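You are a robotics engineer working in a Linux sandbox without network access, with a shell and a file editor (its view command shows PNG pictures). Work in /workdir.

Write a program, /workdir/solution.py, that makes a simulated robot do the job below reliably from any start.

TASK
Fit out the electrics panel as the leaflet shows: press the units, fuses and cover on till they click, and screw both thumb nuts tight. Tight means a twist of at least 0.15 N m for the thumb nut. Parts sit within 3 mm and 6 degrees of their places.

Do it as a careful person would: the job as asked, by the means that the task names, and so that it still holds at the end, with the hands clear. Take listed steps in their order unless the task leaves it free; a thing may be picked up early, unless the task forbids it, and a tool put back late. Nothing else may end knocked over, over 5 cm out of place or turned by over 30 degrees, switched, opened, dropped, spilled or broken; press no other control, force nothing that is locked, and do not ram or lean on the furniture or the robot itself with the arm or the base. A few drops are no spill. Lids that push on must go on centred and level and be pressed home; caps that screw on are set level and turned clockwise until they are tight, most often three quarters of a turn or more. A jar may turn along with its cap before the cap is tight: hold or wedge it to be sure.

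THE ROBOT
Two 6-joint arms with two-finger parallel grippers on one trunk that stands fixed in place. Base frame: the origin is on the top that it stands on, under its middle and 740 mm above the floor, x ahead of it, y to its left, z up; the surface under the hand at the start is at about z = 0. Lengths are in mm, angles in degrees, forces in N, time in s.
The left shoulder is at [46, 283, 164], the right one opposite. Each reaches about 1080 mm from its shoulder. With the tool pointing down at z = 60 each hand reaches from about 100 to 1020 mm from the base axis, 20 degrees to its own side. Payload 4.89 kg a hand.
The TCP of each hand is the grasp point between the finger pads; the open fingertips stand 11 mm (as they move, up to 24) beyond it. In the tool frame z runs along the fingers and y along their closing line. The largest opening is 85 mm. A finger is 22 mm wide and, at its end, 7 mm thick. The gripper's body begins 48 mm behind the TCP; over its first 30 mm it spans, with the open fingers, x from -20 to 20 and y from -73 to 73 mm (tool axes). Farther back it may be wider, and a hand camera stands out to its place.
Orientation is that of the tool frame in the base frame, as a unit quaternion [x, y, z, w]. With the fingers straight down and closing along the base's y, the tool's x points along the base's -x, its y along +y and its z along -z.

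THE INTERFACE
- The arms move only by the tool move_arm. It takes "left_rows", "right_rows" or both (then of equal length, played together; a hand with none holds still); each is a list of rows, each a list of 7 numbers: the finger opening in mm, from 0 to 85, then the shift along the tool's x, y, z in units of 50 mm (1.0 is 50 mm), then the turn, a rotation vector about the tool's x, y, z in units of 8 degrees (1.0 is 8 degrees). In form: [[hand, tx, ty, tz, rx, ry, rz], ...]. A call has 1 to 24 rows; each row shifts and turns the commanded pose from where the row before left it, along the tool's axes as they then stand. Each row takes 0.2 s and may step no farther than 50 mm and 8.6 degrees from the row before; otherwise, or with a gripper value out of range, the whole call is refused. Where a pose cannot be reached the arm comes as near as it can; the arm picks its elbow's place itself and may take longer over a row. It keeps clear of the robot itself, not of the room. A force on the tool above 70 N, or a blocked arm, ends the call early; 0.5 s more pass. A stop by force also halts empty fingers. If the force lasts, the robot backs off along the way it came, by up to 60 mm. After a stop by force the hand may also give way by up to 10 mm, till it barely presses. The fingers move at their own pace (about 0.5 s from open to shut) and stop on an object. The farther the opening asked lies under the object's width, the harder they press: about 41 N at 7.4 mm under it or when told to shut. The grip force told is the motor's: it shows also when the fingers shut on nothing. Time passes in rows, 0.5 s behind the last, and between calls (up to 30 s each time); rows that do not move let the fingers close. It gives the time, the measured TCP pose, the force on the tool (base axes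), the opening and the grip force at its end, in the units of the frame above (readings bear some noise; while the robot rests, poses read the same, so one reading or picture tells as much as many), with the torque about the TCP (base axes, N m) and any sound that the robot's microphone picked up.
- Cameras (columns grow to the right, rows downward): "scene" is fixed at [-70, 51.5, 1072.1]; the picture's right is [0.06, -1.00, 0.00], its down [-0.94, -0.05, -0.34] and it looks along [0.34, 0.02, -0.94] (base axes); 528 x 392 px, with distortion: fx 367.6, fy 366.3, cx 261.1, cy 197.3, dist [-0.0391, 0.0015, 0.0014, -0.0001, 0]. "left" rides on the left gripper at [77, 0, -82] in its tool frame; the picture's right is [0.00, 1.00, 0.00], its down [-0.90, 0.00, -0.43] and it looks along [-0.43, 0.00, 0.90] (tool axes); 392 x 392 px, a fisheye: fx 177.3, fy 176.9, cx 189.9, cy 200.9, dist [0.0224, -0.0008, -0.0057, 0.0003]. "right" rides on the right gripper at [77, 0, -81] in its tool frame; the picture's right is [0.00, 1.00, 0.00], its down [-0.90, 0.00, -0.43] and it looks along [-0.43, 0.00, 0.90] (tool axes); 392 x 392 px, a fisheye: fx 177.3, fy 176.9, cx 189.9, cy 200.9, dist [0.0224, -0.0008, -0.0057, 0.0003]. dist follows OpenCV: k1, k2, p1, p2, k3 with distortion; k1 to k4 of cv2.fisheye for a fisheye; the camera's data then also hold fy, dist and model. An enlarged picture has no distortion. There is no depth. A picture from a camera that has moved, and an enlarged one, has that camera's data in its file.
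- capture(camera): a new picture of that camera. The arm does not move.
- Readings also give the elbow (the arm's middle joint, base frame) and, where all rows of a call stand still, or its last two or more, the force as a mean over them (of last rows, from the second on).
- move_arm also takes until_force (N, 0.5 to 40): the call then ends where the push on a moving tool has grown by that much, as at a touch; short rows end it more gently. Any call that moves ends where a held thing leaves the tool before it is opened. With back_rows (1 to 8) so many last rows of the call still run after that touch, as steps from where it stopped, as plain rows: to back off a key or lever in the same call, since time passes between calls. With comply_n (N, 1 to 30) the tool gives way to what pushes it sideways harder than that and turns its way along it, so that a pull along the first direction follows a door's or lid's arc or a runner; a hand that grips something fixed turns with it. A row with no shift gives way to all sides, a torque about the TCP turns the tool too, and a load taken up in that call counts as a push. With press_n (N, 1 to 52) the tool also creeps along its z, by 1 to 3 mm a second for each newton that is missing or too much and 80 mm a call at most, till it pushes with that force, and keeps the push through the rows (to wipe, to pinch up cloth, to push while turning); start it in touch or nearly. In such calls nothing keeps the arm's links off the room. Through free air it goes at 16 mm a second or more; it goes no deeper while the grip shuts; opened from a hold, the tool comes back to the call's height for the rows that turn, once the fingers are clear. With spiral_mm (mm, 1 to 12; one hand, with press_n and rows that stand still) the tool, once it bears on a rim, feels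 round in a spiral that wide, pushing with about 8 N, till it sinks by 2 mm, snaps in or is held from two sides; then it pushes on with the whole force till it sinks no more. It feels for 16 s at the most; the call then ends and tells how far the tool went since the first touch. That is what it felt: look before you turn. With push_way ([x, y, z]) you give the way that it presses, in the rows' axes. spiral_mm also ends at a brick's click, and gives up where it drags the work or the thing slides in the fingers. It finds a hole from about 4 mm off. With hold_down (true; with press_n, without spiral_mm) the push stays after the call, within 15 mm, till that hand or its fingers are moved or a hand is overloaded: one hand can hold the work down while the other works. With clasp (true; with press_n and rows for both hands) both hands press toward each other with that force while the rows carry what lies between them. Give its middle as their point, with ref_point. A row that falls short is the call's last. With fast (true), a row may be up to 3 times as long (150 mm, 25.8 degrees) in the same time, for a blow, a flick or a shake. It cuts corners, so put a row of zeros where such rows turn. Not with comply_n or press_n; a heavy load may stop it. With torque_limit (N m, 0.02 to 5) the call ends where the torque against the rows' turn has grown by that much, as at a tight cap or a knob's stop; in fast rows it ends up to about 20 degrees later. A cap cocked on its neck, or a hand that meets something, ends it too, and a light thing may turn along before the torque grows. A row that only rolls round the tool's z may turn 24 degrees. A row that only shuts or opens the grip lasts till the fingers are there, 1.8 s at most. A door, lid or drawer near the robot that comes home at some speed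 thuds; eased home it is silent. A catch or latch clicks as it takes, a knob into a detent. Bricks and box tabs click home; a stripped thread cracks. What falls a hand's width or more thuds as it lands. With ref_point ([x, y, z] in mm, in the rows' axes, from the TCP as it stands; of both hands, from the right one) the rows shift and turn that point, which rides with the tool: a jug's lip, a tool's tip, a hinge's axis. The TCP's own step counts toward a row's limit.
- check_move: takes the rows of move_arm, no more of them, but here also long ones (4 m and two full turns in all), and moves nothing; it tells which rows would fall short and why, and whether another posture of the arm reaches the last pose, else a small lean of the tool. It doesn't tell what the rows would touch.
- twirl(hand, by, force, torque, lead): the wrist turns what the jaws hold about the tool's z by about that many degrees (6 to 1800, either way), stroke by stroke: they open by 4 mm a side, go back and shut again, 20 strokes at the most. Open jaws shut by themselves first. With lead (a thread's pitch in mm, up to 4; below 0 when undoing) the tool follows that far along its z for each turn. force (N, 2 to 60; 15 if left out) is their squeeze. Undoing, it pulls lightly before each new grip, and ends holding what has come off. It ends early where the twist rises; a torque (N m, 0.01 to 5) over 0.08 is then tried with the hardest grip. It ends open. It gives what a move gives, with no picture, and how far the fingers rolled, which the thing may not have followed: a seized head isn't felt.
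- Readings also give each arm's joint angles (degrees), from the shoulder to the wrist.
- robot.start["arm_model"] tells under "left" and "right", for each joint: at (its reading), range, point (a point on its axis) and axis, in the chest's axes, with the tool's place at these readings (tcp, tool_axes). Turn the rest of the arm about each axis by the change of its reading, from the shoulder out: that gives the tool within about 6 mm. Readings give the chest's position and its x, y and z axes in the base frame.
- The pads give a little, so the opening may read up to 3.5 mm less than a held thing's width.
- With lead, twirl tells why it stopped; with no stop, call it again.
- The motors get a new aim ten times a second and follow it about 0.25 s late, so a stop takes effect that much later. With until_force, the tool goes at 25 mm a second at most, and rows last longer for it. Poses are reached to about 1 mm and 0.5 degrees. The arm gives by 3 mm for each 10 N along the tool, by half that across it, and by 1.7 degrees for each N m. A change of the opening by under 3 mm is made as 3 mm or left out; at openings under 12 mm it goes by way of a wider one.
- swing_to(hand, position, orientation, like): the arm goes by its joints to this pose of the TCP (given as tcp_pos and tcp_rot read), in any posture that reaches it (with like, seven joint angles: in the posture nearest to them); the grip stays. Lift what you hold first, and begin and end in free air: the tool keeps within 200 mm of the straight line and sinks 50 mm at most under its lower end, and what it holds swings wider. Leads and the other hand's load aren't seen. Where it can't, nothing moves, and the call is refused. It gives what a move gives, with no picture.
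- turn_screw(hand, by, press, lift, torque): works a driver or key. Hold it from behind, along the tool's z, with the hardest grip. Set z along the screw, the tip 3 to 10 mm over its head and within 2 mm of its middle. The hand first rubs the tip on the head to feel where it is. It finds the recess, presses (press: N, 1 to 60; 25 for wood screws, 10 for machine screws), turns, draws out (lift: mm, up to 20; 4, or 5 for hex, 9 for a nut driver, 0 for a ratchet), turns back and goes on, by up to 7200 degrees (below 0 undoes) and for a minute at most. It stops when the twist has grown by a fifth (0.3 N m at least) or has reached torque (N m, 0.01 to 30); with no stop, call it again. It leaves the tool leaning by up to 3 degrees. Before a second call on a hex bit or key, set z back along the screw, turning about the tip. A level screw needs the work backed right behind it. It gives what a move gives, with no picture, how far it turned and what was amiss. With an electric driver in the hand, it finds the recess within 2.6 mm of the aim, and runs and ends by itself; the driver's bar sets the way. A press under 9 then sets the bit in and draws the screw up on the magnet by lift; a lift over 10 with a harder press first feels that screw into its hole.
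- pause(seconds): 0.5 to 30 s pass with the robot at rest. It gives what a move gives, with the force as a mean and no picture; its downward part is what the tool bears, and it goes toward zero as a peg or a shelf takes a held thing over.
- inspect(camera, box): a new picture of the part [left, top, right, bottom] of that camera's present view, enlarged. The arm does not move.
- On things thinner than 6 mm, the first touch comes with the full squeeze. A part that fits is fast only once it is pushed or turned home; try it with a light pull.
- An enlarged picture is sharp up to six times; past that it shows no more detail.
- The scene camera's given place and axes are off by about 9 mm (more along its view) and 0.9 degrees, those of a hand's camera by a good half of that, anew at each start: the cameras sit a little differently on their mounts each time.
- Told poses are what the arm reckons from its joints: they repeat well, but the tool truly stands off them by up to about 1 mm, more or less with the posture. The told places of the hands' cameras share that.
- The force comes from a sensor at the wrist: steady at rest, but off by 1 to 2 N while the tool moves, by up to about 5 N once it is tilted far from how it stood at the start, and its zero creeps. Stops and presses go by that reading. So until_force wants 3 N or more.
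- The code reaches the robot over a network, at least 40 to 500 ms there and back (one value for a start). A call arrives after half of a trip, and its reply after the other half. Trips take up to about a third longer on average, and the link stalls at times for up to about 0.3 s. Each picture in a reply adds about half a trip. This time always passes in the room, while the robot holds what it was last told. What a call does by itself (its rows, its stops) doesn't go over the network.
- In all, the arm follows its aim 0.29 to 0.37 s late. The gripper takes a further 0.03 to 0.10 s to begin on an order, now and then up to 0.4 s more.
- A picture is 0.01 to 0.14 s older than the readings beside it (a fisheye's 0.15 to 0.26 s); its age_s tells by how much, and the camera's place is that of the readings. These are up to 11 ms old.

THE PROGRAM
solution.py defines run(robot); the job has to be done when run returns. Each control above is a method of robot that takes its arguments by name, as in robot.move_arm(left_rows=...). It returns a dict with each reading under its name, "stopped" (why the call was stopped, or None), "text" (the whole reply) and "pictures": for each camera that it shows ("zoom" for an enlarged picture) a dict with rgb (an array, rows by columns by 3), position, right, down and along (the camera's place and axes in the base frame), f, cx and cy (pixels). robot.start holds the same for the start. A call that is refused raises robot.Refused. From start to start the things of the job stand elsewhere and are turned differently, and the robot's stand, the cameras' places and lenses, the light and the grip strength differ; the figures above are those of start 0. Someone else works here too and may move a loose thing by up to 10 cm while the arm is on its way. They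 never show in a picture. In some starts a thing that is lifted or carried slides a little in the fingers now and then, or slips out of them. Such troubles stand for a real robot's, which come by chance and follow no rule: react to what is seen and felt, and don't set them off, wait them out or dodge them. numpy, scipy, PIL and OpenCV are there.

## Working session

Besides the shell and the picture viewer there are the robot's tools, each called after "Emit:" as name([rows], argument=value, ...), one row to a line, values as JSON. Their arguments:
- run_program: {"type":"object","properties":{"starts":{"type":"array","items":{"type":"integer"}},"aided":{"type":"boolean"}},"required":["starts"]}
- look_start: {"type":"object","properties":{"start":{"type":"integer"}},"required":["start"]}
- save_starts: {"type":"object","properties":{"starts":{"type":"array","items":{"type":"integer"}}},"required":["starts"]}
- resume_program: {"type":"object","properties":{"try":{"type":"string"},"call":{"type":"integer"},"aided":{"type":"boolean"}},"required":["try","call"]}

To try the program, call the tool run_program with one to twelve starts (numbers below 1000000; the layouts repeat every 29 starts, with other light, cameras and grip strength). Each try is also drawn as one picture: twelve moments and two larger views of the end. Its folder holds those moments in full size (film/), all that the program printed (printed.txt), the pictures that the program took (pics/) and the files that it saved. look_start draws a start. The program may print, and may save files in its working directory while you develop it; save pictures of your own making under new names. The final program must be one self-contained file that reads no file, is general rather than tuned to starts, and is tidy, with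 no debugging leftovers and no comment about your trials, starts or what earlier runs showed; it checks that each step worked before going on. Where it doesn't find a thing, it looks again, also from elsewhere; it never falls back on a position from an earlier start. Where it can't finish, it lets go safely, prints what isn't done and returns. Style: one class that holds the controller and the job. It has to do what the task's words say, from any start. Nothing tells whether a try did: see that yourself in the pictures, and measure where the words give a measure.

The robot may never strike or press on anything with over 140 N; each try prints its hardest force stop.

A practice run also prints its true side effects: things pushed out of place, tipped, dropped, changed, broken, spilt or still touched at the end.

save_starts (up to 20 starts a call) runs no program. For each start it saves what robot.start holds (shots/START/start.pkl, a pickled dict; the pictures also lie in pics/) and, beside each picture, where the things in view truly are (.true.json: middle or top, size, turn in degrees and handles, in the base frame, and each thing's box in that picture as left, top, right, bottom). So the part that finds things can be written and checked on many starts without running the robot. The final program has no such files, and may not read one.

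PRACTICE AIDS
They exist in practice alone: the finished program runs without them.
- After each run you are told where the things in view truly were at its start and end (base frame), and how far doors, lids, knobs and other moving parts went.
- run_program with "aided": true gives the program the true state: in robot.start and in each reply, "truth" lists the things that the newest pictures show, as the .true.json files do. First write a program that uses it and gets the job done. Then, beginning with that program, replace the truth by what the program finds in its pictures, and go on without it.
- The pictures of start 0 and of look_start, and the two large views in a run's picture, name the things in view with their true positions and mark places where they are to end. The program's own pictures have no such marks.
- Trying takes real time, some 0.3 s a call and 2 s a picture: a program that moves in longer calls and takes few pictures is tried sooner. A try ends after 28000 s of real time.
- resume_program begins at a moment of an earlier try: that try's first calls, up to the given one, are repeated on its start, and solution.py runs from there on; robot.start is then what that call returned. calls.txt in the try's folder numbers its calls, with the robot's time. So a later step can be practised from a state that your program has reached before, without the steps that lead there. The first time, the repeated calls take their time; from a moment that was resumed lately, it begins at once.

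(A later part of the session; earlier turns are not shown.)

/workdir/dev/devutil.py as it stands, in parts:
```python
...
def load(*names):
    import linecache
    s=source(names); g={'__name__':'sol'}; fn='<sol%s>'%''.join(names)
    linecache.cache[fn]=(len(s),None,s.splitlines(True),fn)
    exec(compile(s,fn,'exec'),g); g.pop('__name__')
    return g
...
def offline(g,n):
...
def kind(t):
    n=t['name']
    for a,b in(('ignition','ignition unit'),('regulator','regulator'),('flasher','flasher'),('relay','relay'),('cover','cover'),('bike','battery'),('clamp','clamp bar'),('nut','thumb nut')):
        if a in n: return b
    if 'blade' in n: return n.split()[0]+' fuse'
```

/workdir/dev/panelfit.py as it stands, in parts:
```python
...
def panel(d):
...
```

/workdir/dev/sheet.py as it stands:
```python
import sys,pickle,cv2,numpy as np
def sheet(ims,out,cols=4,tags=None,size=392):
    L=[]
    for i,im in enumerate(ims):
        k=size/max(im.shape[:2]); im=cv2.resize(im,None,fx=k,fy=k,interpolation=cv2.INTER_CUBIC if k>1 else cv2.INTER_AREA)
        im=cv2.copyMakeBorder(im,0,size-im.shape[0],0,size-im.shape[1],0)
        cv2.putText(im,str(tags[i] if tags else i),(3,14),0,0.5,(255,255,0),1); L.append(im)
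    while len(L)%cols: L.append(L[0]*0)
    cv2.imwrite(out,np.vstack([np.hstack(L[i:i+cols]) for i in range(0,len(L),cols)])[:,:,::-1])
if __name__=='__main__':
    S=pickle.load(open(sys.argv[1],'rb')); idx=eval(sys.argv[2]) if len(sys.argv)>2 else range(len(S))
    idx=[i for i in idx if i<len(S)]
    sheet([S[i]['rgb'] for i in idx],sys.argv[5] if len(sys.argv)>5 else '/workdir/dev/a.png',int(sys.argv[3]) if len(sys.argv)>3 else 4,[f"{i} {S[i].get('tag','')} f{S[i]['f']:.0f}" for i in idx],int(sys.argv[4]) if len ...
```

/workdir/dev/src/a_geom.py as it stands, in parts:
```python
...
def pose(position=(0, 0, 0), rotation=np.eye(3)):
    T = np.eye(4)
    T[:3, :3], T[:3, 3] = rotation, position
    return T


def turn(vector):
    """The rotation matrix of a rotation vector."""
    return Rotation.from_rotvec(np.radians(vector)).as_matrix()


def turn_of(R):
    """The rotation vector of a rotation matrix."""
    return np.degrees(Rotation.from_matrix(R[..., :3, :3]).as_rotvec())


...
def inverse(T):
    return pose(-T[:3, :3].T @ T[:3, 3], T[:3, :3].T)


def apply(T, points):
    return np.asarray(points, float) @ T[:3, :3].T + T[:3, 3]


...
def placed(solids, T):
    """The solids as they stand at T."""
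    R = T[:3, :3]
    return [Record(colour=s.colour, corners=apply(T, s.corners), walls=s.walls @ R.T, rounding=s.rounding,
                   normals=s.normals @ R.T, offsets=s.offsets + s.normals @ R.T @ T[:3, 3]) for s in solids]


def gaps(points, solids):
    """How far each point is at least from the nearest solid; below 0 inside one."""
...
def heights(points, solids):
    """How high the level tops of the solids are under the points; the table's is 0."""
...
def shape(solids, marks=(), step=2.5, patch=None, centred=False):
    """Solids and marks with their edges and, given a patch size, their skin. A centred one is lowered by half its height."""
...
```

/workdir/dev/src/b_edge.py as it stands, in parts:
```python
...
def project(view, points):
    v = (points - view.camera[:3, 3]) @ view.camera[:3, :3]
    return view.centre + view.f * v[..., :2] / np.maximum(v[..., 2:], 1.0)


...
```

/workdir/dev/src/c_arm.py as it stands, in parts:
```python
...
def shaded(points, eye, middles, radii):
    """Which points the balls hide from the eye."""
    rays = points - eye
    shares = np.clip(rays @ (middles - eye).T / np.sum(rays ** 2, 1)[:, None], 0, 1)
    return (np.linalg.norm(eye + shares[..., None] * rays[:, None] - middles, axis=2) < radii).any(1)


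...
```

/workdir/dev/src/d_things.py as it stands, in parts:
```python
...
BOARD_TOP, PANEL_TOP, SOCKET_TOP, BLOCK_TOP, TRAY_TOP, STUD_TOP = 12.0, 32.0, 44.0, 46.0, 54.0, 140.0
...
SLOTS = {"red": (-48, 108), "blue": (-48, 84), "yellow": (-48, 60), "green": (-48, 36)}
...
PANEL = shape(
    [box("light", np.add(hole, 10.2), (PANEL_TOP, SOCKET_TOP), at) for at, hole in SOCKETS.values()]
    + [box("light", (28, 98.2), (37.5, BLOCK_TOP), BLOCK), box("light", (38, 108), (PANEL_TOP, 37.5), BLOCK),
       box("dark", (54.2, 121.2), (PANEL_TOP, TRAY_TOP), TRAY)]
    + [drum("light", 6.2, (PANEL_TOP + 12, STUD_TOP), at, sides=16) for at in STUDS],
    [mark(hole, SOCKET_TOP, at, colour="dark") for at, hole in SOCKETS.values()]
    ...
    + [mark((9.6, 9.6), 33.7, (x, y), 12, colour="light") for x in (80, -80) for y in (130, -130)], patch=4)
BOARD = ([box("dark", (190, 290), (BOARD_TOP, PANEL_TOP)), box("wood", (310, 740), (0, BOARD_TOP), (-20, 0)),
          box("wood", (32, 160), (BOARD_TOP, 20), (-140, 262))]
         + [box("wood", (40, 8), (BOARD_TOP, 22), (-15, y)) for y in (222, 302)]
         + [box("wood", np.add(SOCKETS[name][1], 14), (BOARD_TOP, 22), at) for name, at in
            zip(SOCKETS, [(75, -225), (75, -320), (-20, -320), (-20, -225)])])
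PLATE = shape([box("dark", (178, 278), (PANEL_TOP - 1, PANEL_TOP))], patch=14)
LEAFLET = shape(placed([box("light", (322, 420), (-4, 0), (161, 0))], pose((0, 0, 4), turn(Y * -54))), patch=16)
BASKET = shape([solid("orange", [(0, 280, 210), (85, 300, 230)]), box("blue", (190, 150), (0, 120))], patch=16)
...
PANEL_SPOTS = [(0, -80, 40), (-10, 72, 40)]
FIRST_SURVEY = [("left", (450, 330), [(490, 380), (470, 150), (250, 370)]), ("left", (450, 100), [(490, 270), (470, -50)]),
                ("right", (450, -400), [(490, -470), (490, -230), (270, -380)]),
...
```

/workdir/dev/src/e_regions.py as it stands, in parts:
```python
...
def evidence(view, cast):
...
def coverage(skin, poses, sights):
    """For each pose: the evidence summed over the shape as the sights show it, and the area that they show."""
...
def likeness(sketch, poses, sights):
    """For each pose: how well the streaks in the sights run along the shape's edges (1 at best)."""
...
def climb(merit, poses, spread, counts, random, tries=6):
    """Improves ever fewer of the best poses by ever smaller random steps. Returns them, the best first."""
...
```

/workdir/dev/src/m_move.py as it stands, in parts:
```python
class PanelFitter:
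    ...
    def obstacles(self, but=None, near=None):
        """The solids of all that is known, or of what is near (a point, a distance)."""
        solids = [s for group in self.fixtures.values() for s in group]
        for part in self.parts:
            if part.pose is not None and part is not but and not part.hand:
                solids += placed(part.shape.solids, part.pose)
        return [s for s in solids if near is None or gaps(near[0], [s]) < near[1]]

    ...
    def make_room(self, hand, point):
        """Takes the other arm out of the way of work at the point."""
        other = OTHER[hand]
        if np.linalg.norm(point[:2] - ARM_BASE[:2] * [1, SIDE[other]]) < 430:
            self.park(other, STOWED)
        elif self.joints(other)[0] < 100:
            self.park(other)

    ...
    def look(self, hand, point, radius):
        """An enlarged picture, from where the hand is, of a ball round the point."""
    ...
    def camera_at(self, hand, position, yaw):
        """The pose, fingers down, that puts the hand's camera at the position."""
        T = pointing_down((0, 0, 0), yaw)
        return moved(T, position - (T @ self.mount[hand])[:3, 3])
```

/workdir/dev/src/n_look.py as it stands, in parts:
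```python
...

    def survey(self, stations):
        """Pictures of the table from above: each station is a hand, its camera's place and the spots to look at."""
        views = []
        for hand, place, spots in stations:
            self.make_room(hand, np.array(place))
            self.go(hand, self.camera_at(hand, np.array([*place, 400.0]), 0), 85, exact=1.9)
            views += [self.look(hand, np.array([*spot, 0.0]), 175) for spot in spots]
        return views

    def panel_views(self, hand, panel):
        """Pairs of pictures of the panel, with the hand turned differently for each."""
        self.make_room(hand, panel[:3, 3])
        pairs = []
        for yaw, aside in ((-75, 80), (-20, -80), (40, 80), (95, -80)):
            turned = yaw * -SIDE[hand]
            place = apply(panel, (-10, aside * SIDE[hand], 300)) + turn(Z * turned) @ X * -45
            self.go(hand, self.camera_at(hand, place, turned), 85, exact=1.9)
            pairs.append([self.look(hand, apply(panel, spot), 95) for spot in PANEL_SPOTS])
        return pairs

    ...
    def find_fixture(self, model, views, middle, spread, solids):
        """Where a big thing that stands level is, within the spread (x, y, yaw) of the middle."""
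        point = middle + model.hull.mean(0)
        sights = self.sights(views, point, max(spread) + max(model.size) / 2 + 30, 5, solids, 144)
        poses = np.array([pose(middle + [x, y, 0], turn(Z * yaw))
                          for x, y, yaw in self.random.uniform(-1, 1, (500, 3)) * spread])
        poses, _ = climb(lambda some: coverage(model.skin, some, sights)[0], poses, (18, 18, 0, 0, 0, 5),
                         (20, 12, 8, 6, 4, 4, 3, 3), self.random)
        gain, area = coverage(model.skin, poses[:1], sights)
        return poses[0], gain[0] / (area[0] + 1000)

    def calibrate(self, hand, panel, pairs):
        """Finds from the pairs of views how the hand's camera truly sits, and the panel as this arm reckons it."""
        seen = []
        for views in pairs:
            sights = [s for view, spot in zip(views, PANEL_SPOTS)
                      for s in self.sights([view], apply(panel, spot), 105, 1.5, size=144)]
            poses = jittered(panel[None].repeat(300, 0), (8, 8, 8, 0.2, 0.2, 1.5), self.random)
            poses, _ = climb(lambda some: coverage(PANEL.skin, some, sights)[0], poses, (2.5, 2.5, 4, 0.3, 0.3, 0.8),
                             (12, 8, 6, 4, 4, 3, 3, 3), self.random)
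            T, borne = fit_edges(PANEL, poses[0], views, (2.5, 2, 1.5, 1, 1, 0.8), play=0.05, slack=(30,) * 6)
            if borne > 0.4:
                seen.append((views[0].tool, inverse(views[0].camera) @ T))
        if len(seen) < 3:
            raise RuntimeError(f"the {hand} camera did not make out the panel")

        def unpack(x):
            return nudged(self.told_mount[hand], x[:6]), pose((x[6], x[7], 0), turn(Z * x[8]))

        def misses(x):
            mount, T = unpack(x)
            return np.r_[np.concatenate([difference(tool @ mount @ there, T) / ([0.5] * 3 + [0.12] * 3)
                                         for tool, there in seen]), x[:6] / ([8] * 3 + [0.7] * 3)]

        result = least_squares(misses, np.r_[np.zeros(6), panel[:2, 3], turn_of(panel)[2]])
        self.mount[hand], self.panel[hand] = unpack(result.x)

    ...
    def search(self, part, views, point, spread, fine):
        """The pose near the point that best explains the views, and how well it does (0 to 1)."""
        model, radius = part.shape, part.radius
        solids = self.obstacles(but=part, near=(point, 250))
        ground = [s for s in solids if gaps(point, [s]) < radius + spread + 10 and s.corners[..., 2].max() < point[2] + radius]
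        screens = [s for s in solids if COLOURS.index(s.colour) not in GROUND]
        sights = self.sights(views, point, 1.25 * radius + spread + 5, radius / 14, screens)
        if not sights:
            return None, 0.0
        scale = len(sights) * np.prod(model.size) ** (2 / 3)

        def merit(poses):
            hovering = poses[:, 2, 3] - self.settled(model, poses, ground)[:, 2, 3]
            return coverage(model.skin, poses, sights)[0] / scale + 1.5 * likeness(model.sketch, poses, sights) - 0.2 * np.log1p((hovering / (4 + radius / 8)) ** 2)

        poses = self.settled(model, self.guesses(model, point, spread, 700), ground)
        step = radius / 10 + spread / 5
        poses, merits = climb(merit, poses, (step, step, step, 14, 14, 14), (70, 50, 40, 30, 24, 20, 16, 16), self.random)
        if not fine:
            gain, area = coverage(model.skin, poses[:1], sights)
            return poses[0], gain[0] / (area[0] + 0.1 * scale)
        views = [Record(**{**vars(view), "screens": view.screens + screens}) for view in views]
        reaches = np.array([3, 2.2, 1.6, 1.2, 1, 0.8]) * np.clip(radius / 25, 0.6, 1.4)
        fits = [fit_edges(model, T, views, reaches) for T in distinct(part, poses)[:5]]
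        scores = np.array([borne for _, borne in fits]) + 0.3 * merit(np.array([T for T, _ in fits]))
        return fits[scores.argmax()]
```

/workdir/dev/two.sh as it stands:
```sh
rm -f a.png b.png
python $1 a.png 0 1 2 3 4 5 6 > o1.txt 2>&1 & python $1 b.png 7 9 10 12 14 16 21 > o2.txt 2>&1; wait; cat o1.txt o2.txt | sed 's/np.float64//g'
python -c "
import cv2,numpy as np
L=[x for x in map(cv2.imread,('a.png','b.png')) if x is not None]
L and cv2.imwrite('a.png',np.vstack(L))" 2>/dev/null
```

View /workdir/dev/a.png

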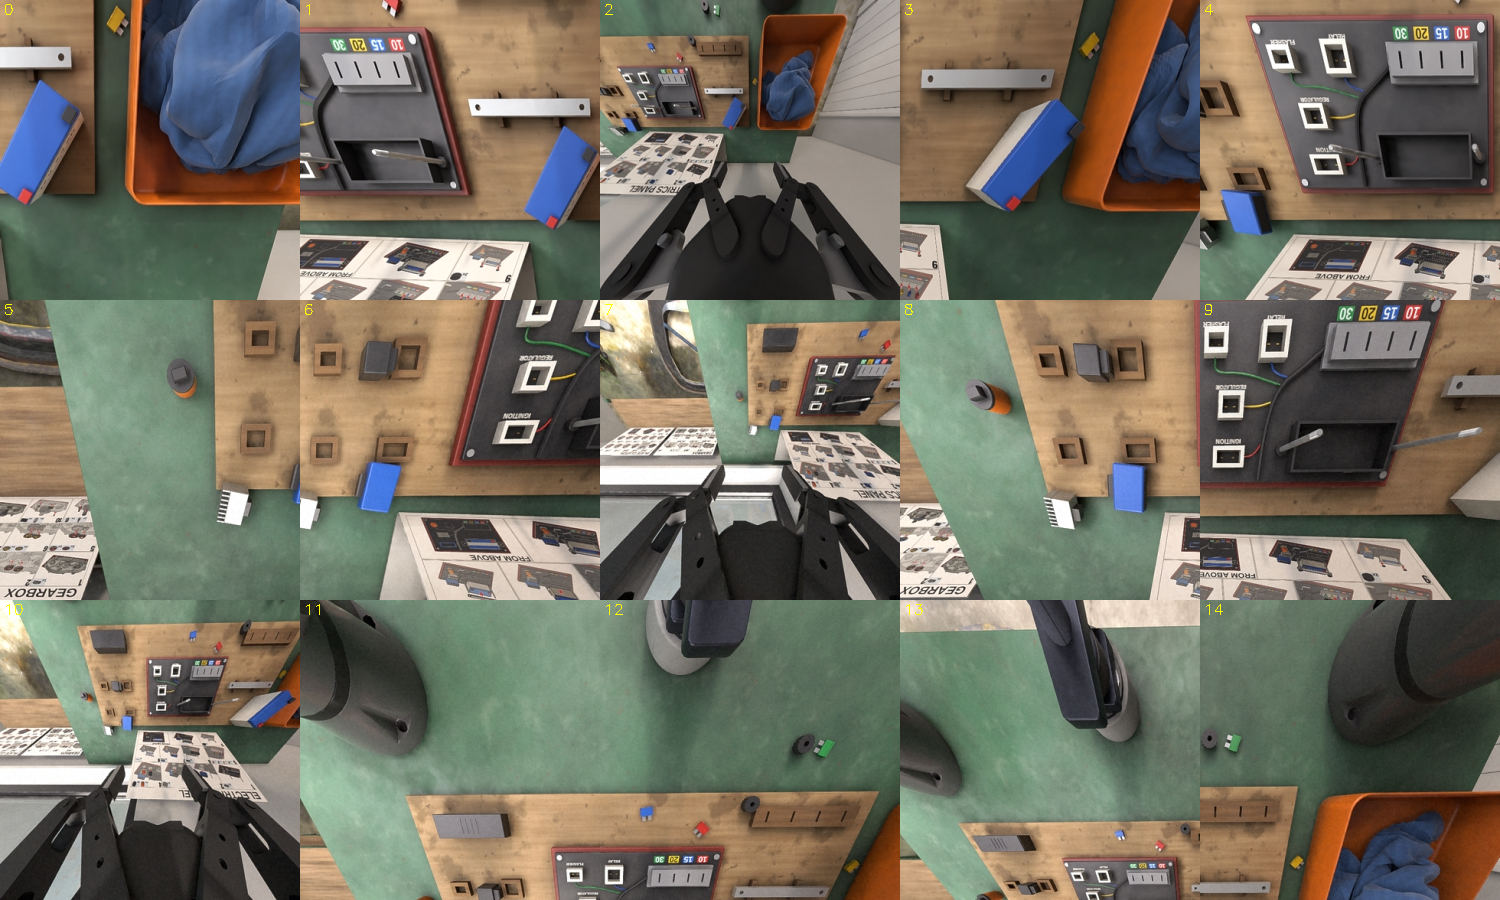

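```bash
cd /workdir/dev; python - <<'E'
s=open('src/d_things.py').read()
a=s.index("FIRST_SURVEY =")
s=s[:a]+'''FIRST_SURVEY = [("left", (450, 100)), ("left", (450, 330)), ("left", (320, 260)), ("right", (450, -170)),
                ("right", (450, -400)), ("right", (320, -330)), ("right", (200, -100)), ("right", (210, 170))]
'''
s=s.replace('''BOARD = ([box("dark", (190, 290), (BOARD_TOP, PANEL_TOP)), box''','''BOARD = ([box("red", (190, 290), (BOARD_TOP, PANEL_TOP - 1)), box("dark", (182, 282), (BOARD_TOP, PANEL_TOP)), box''')
s=s.replace('''         + [box("wood", (40, 8)''','''         + [box(colour, (13, 19), (BOARD_TOP, PANEL_TOP + 0.1), (-76, at[1])) for colour, at in SLOTS.items()]
         + [box("wood", (40, 8)''')
s=s.replace('''LEAFLET = shape(placed([box("light", (322, 420), (-4, 0), (161, 0))], pose((0, 0, 4), turn(Y * -54))), patch=16)''',
'''LEAFLET_FOOT, LEAFLET = (shape(placed([box("light", (length, 420), (-3, 0), (length / 2, 0))], pose(Z * 2, turn(Y * -54))), patch=12)
                         for length in (60, 325))''')
open('src/d_things.py','w').write(s)
s=open('src/n_look.py').read()
a=s.index("    def survey("); b=s.index("    def panel_views")
s=s[:a]+'''    def survey(self, stations):
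        """Pictures of the table from above, two from each station (a hand and its camera's place)."""
        views = []
        for hand, place in stations:
            self.make_room(hand, np.array(place))
            self.go(hand, self.camera_at(hand, np.array([*place, 400.0]), 0), 85, exact=1.9)
            views += [self.look(hand, np.array([*place, 0.0]) + [30, aside, 0], 175) for aside in (-135, 135)]
        return views

'''+s[b:]
a=s.index("        poses, _ = climb(lambda some: coverage(model.skin"); b=s.index("    def calibrate")
s=s[:a]+'''        scale = coverage(model.skin, poses, sights)[1].mean() + 1000

        def merit(some):
            astray = np.maximum(np.abs(turn_of(some)[:, 2]) - spread[2], 0)
            return coverage(model.skin, some, sights)[0] / scale + 2 * likeness(model.sketch, some, sights) - astray / 10

        poses, merits = climb(merit, poses, (16, 16, 0, 0, 0, 3), (24, 16, 10, 8, 6, 4, 4, 3, 3), self.random)
        return poses[0], merits[0]

'''+s[b:]
s=s.replace('''            return poses[0], gain[0] / (area[0] + 0.1 * scale)''','''            shown = area[0] / (area[0] + 0.1 * scale)
            return poses[0], shown * (0.4 * gain[0] / (area[0] + 1) + likeness(model.sketch, poses[:1], sights)[0] * min(scale / (area[0] + 1), 2))''')
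s+='''
    def blobs(self, part, views):
        """Places where the views show a patch of about the part's size and colour, the clearest first."""
        skin, solids, size = part.shape.skin, self.obstacles(but=part), np.sort(part.shape.size)
        areas = np.bincount(skin.colours, np.linalg.norm(skin.facing, axis=1))
        floors = [s for s in solids if s.corners[..., 2].max() < 60]
        found = []
        for view, colour in itertools.product(views, np.flatnonzero(areas > 0.2 * areas.sum())):
            eye, shown = view.camera[:3, 3], evidence(view, self.cast[view.hand])[colour].clip(0)
            for s in solids[len(ROOM):] + view.screens:
                corners = s.corners.reshape(-1, 3)
                alike = s.colour == COLOURS[colour] or corners[:, 2].max() > 80 or {s.colour, COLOURS[colour]} == {"dark", "light"}
                if alike and apply(inverse(view.camera), corners)[:, 2].min() > 20:
                    cv2.fillConvexPoly(shown, cv2.convexHull(project(view, corners).astype(np.int32)), 0)
            sigma = np.sqrt(size[1] * size[2]) / 3 * view.f / eye[2]
            response = cv2.GaussianBlur(shown, (0, 0), sigma) - cv2.GaussianBlur(shown, (0, 0), 2 * sigma)
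            peaks = np.argwhere((response > 0.04) & (response == cv2.dilate(response, np.ones((9, 9)))))
            rays = np.c_[(peaks[:, ::-1] - view.centre) / view.f, np.ones(len(peaks))] @ view.camera[:3, :3].T
            points = eye + rays * (10 - eye[2]) / rays[:, 2:]
            points = eye + rays * (heights(points, floors)[:, None] + (size[0] + size[1]) / 4 - eye[2]) / rays[:, 2:]
            right_edge = self.panel["right"][1, 3] - 570
            fine = (points[:, 0] > 20) & (points[:, 1] > right_edge) & ~shaded(points, eye, *view.arms) & (gaps(points, solids) > -3)
            found += zip(response[tuple(peaks[fine].T)], points[fine])
        places = []
        for _, point in sorted(found, key=lambda blob: -blob[0]):
            if all(np.linalg.norm(point - other) > 0.7 * part.radius + 4 for other in places):
                places.append(point)
        return places

    def spot_parts(self, views):
        """Finds roughly how the missing parts lie, the large ones first so that nothing small is seen in them."""
        for part in sorted(self.parts, key=lambda part: -part.radius):
            if part.pose is None:
                results = []
                for point in self.blobs(part, views)[:5]:
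                    results.append(self.search(part, views, point, 3 + part.radius / 4, fine=False))
                T, quality = max(results, key=lambda result: result[1], default=(None, 0))
                part.pose, part.results = T if quality > 0.3 else None, results
'''
open('src/n_look.py','w').write(s)
E
cat > t_spot.py <<'E'
from devutil import *
from sheet import sheet
G=load(); globals().update(G); np.set_printoptions(suppress=True,precision=1,linewidth=200); ims=[]; Q={}
for n in map(int,sys.argv[2:]):
    D,j=offline(G,n); T={t['name']:t for t in D['truth']}; V=[v for v in D['survey'] if v.f>150]; t0=time.time()
    P,q=j.find_fixture(PLATE,V,np.array([340,-20,0.]),(110,220,20),STAND); o=f"{n} plate {P[:2,3]-T['electrics panel']['centre'][:2]} {turn_of(P)[2]:.1f} q{q:.2f}"
    P=j.panel['right']; S=placed(PANEL.solids+BOARD,P)
    L,q=j.find_fixture(LEAFLET_FOOT,V,apply(P,(170,10,0)),(40,80,5),S); t=T['electrics leaflet']
    o+=f" | leaf {L[:2,3]-t['centre'][:2]} {turn_of(L)[2]-90-t['yaw']:.1f} q{q:.2f}"
    B,q=j.find_fixture(BASKET,V,apply(P,(0,530,0)),(120,60,6),S); t=T.get('orange washing basket')
    if t: o+=f" | bask {B[:2,3]-t['centre'][:2]} {turn_of(B)[2]-90-t['yaw']:.1f} q{q:.2f}"
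    j.fixtures.update(panel=S,leaf=placed(LEAFLET.solids,L),basket=placed(BASKET.solids,B)); t1=time.time()
    j.spot_parts(V); print(o,f'{t1-t0:.0f}s {time.time()-t1:.0f}s')
    for p in j.parts:
        ts=[t for t in D['truth'] if kind(t)==p.name]; dist=lambda T:min(np.linalg.norm(T[:3,3]-t['centre']) for t in ts)
        R=[(round(q,2),round(dist(T))) for T,q in p.results if T is not None]
        Q.setdefault(p.name,[[],[]]); [Q[p.name][int(d>p.radius*.6)].append(q) for q,d in R]
        if p.pose is None or dist(p.pose)>6: print('  ',p.name,R,[t['centre'] for t in ts])
print({k:(min(a),np.median(a).round(2),max(b,default=0)) for k,(a,b) in Q.items()})
E
bash two.sh t_spot.py
```

```text
0 plate [ 2.9 -0.3] -0.5 q1.85 | leaf [-62.  -10.7] 0.6 q1.09 | bask [ 2.1 -2.7] 0.1 q0.74 2s 10s
   regulator [((1.14), 1011), ((0.47), 5), ((0.47), 326), ((0.43), 573), ((0.52), 452)] [[399.0, -291.0, 25.0]]
   green fuse [((0.39), 7), ((0.13), 477)] [[241.0, 440.0, 3.0]]
   cover [((0.17), 243), ((0.56), 3), ((0.57), 346), ((0.16), 269), ((0.19), 222)] [[233.0, -210.0, 25.0]]
   clamp bar [((0.35), 410), ((0.04), 630), ((0.2), 126), ((0.27), 112), ((0.4), 505)] [[348.0, 317.0, 26.0]]
1 plate [ 0.3 -2.6] 0.3 q1.80 | leaf [-93.2   0.6] 0.2 q1.07 | bask [-2.8 -4. ] -0.3 q0.66 1s 11s
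   regulator [((0.53), 3), ((-0.01), 672), ((0.63), 169), ((0.13), 608), ((0.01), 561)] [[494.0, -256.0, 25.0]]
   blue fuse [((0.55), 1), ((0.01), 512), ((0.57), 470), ((0.14), 265), ((-0.33), 418)] [[174.0, 229.0, 3.0]]
2 plate [ 1.2 -0.1] 1.0 q1.88 | leaf [-89.8  -5.9] 1.6 q1.14 | bask [ 1.3 -4.7] 0.3 q0.84 2s 14s
   ignition unit [((0.08), 143), ((0.38), 473), ((0.38), 490), ((0.39), 474), ((0.35), 497)] [[467.0, -237.0, 38.0]]
   regulator [((0.4), 2), ((0.85), 564), ((0.38), 485), ((0.37), 591), ((1.05), 1041)] [[340.0, -326.0, 25.0]]
   blue fuse [((0.53), 1), ((0.68), 472), ((0.35), 486), ((-0.03), 181), ((0.34), 444)] [[289.0, 187.0, 15.0]]
   battery [((0.64), 420), ((0.56), 2), ((0.06), 601), ((0.31), 502), ((0.27), 83)] [[439.0, 243.0, 58.0]]
   clamp bar [((0.06), 558), ((0.24), 76), ((0.37), 448), ((0.19), 495), ((0.37), 475)] [[348.0, 217.0, 26.0]]
3 plate [-0.3  3. ] 2.6 q1.35 | leaf [-50.9  -4.2] 5.0 q1.09 | bask [-0.  -1.4] 0.2 q0.77 2s 18s
   ignition unit [((0.16), 63), ((0.53), 137), ((1.01), 7), ((0.4), 412), ((-0.1), 548)] [[438.0, -370.0, 39.0]]
   regulator [((0.4), 227), ((0.36), 90), ((0.42), 228), ((0.46), 369), ((0.04), 498)] [[514.0, -437.0, 21.0]]
   flasher [((0.51), 123), ((0.39), 772), ((0.34), 362), ((0.4), 317), ((0.55), 269)] [[349.0, -509.0, 27.0]]
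   relay [((0.71), 3), ((0.34), 674), ((0.76), 64), ((0.38), 651), ((0.55), 420)] [[377.0, -397.0, 26.0]]
   yellow fuse [((0.22), 3), ((0.37), 155), ((0.14), 124)] [[217.0, -199.0, 15.0]]
   green fuse [((0.3), 2), ((0.03), 330), ((0.22), 368), ((0.19), 361)] [[166.0, 91.0, 3.0]]
   cover [((0.5), 334), ((0.17), 158), ((0.6), 13), ((0.55), 12), ((0.39), 216)] [[233.0, -410.0, 25.0]]
   battery [((0.55), 3), ((0.58), 9), ((0.15), 60), ((0.5), 416), ((0.43), 472)] [[434.0, 143.0, 58.0]]
   clamp bar [((0.42), 362), ((0.41), 241), ((0.11), 101), ((0.41), 262), ((0.29), 514)] [[348.0, 117.0, 26.0]]
   thumb nut [((0.79), 4), ((0.7), 3), ((0.92), 608), ((0.43), 573), ((0.42), 650)] [[248.0, 237.0, 11.0], [142.0, 236.0, 7.0]]
4 plate [-1.9  1.6] 0.9 q1.83 | leaf [-92.1  -3.2] 0.3 q1.18 | bask [ 3.3 -3.8] -0.6 q0.79 2s 12s
   regulator [((0.58), 8), ((0.98), 1060), ((0.25), 1132), ((-0.17), 688), ((0.48), 1008)] [[516.0, -389.0, 20.0]]
   clamp bar [((0.23), 435), ((0.13), 632), ((0.31), 14), ((0.11), 80), ((0.34), 14)] [[348.0, 217.0, 26.0]]
   thumb nut [((0.81), 3), ((0.83), 857), ((0.41), 586), ((0.39), 468), ((0.39), 480)] [[205.0, 125.0, 19.0], [128.0, 186.0, 7.0]]
5 plate [-0.6 -1.9] 0.7 q1.70 | leaf [-62.7 -13.5] 1.5 q1.06 | bask [-0.5 -1.7] 0.5 q0.53 1s 14s
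   regulator [((0.04), 100), ((0.28), 540), ((0.59), 412), ((0.29), 647), ((0.4), 2)] [[521.0, -255.0, 18.0]]
   cover [((0.57), 4), ((0.57), 3), ((0.06), 261), ((0.33), 653), ((0.57), 414)] [[142.0, -113.0, 19.0]]
   clamp bar [((0.16), 145), ((0.18), 141), ((0.4), 328), ((0.28), 522), ((0.35), 241)] [[348.0, 317.0, 26.0]]
   thumb nut [((0.65), 2), ((0.55), 181), ((0.66), 177), ((0.54), 178), ((0.38), 716)] [[163.0, 68.0, 7.0], [260.0, 361.0, 19.0]]
6 plate [ 0.7 -0. ] 0.5 q1.81 | leaf [-90.6 -10.2] 0.8 q1.10 | bask [ 4.6 -3.9] 0.2 q0.73 2s 11s
   regulator [((0.99), 1011), ((-0.01), 684), ((0.39), 999), ((0.09), 562), ((0.5), 4)] [[409.0, -368.0, 34.0]]
   flasher [((0.29), 697), ((0.28), 570), ((0.49), 281), ((0.59), 494), ((0.06), 366)] [[611.0, -334.0, 15.0]]
   clamp bar [((0.21), 452), ((0.25), 158), ((-0.0), 353), ((0.34), 12), ((0.3), 11)] [[348.0, 217.0, 26.0]]
   thumb nut [((0.63), 1), ((0.83), 802), ((0.25), 652), ((0.4), 783), ((0.52), 767)] [[167.0, 213.0, 7.0], [152.0, 6.0, 7.0]]
{'ignition unit': ((0.65), (0.88), (0.62)), 'regulator': ((0.4), (0.48), (1.14)), 'flasher': ((0.59), (0.64), (0.59)), 'relay': ((0.68), (0.72), (0.76)), 'red fuse': ((0.36), (0.46), (0.28)), 'blue fuse': ((0.44), (0.52), (0.68)), 'yellow fuse': ((0.22), (0.42), (0.37)), 'green fuse': ((0.3), (0.41), (0.35)), 'cover': ((0.55), (0.58), (0.57)), 'battery': ((0.55), (0.63), (0.66)), 'clamp bar': ((0.3), (0.34), (0.42)), 'thumb nut': ((0.63), (0.78), (0.92))}
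7 plate [1.3 0.2] 1.1 q1.87 | leaf [-91.6  -5. ] 0.9 q1.12 | bask [ 3.  -1.9] -1.3 q0.59 2s 12s
   regulator [((0.99), 1069), ((0.45), 3), ((-0.19), 711), ((0.32), 702), ((0.62), 270)] [[432.0, -377.0, 21.0]]
   blue fuse [((0.51), 2), ((0.17), 480), ((0.1), 426), ((0.2), 475), ((0.6), 460)] [[250.0, 187.0, 15.0]]
   yellow fuse [((0.53), 1), ((0.65), 158), ((0.15), 54)] [[242.0, 51.0, 15.0]]
   green fuse [((0.3), 2), ((-0.01), 184), ((0.14), 184), ((0.17), 181)] [[175.0, -5.0, 3.0]]
   battery [((0.61), 3), ((0.08), 546), ((0.19), 406), ((-0.13), 702), ((0.63), 7)] [[446.0, 296.0, 58.0]]
   clamp bar [((0.38), 520), ((0.08), 658), ((0.29), 70), ((0.42), 21), ((0.16), 124)] [[348.0, 267.0, 26.0]]
9 plate [ 2.2 -1.2] 0.5 q1.61 | leaf [-56.3  -9.4] 6.6 q1.23 | bask [ 1.5 -6.4] -1.8 q0.84 1s 15s
   regulator [((0.54), 284), ((0.39), 144), ((0.26), 532), ((0.3), 627), ((0.5), 397)] [[461.0, -342.0, 21.0]]
   blue fuse [((0.44), 2), ((0.17), 319), ((0.53), 281), ((0.02), 507), ((0.36), 428)] [[209.0, 232.0, 15.0]]
   clamp bar [((0.4), 309), ((0.29), 487), ((0.44), 503), ((0.41), 15), ((-0.0), 411)] [[298.0, 217.0, 26.0]]
   thumb nut [((0.8), 2), ((0.77), 3), ((0.62), 3), ((0.42), 400), ((0.85), 635)] [[185.0, 31.0, 19.0], [180.0, 320.0, 19.0]]
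10 plate [2.1 1.9] 1.0 q1.86 | leaf [-92.7  -4.1] -0.4 q1.03 | bask [ 3.9 -4.9] -1.2 q0.87 1s 12s
   regulator [((0.34), 1072), ((0.21), 593), ((0.35), 688), ((0.34), 610), ((1.14), 1077)] [[464.0, -405.0, 25.0]]
   blue fuse [((0.49), 3), ((0.5), 688), ((0.13), 465), ((0.45), 672), ((-0.25), 661)] [[164.0, 355.0, 3.0]]
   yellow fuse [((0.35), 2), ((0.39), 143)] [[235.0, -59.0, 15.0]]
   green fuse [((0.3), 1), ((0.13), 192), ((0.17), 188)] [[155.0, -119.0, 3.0]]
   clamp bar [((0.12), 118), ((0.41), 488), ((0.33), 12), ((0.4), 440), ((0.32), 9)] [[348.0, 217.0, 26.0]]
12 plate [ 0.9 -0.9] -1.0 q1.94 | leaf [-65.1 -12.5] 0.7 q1.16 | bask [ 0.4 -3.2] -0.2 q1.07 2s 15s
   regulator [((0.44), 566), ((0.62), 490), ((0.46), 263), ((0.41), 6), ((0.16), 115)] [[507.0, -306.0, 22.0]]
   battery [((0.91), 475), ((0.6), 4), ((0.15), 442), ((0.6), 2), ((0.3), 156)] [[512.0, 281.0, 56.0]]
   clamp bar [((0.4), 497), ((0.19), 171), ((0.19), 551), ((0.31), 326), ((0.39), 227)] [[348.0, 267.0, 26.0]]
14 plate [ 1.4 -0.4] 0.7 q1.73 | leaf [-91.5  -2.9] 0.8 q1.14 | bask [ 3.6 -3.8] -0.5 q0.50 2s 14s
   regulator [((0.66), 1082), ((0.54), 360), ((0.33), 706), ((0.28), 597), ((0.29), 657)] [[357.0, -435.0, 18.0]]
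   yellow fuse [((0.24), 1), ((0.37), 153), ((0.2), 157), ((0.42), 154), ((0.22), 120)] [[221.0, -131.0, 15.0]]
   clamp bar [((0.06), 109), ((0.39), 474), ((0.33), 5), ((0.29), 8), ((0.41), 454)] [[348.0, 217.0, 26.0]]
16 plate [0.5 1.5] 1.2 q1.76 | leaf [-53.8  -9.4] 5.9 q1.25 | bask [ 3.7 -0.9] -1.3 q0.67 2s 12s
   ignition unit [((0.74), 3), ((0.02), 103), ((0.79), 443), ((0.68), 107), ((0.13), 362)] [[435.0, -217.0, 24.0]]
   regulator [((0.98), 968), ((0.39), 87), ((0.56), 346), ((0.48), 7), ((0.23), 526)] [[465.0, -284.0, 18.0]]
   blue fuse [((0.65), 10), ((0.54), 597), ((0.32), 635), ((0.32), 595), ((0.38), 648)] [[222.0, 369.0, 15.0]]
   clamp bar [((0.43), 537), ((0.41), 537), ((0.54), 398), ((0.33), 226), ((0.28), 19)] [[298.0, 267.0, 26.0]]
21 plate [ 0.1 -1.6] 0.5 q1.83 | leaf [-94.7  -3.7] -0.1 q1.22 | bask [-1.2 -2.8] 0.0 q0.81 2s 14s
   regulator [((0.51), 2), ((-0.01), 725), ((0.4), 603), ((0.76), 233), ((0.52), 541)] [[378.0, -240.0, 25.0]]
   flasher [((0.59), 819), ((0.31), 244), ((0.68), 8), ((0.17), 191), ((0.31), 535)] [[554.0, -298.0, 15.0]]
   battery [((0.72), 8), ((0.05), 483), ((-0.0), 258), ((0.55), 12), ((-0.01), 574)] [[435.0, 350.0, 58.0]]
   clamp bar [((0.55), 10), ((0.05), 554), ((0.35), 11), ((0.39), 11), ((0.0), 370)] [[348.0, 317.0, 26.0]]
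{'ignition unit': ((0.67), (0.74), (0.79)), 'regulator': ((0.41), (0.46), (1.14)), 'flasher': ((0.44), (0.62), (0.59)), 'relay': ((0.59), (0.72), (0.6)), 'red fuse': ((0.41), (0.49), (0.33)), 'blue fuse': ((0.44), (0.48), (0.65)), 'yellow fuse': ((0.24), (0.49), (0.65)), 'green fuse': ((0.3), (0.4), (0.28)), 'cover': ((0.53), (0.58), (0.55)), 'battery': ((0.44), (0.6), (0.91)), 'clamp bar': ((0.28), (0.34), (0.54)), 'thumb nut': ((0.58), (0.8), (0.86))}
```

```bash
cd /workdir; ls; ls dev dev/src; wc -l dev/src/*.py; cat solution.py
```

```text
data
dev
pics
runs
shots
solution.py
start0
dev:
__pycache__
ba0.py
ba1.py
c.png
dev0.py
devutil.py
gather.py
he0.pkl
kin.py
lib0.py
m0.png
m1.png
m2.png
m3.png
m4.png
mont.py
o1.txt
o2.txt
panel.pkl
panelfit.py
shapes0.py
sheet.py
src
t_cal.py
t_col0.py
t_dims.py
t_ev.py
t_fix.py
t_fix2.py
t_grip.py
t_grip2.py
t_guard.py
t_init.py
t_label.py
t_ortho.py
t_q.py
t_search.py
t_show.py
t_show2.py
t_spot.py
t_stand.py
t_stud.py
t_train.py
t_tray.py
t_tri.py
truth.py
truth.txt
two.sh

dev/src:
a_geom.py
b_edge.py
c_arm.py
d_things.py
e_regions.py
f_grasp.py
m_move.py
n_look.py
o_hold.py
  262 dev/src/a_geom.py
  112 dev/src/b_edge.py
  152 dev/src/c_arm.py
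  108 dev/src/d_things.py
  152 dev/src/e_regions.py
   68 dev/src/f_grasp.py
  213 dev/src/m_move.py
  180 dev/src/n_look.py
  234 dev/src/o_hold.py
 1481 total
import sys; sys.path.insert(0,'/workdir/dev')
from dev0 import *
def run(robot):
    j=make(robot); j.cheat(); j.save('cal')
    p=j.parts[1]
    j.pick(p); j.save('picked'); j.hand_over(p); j.save('handed')
```

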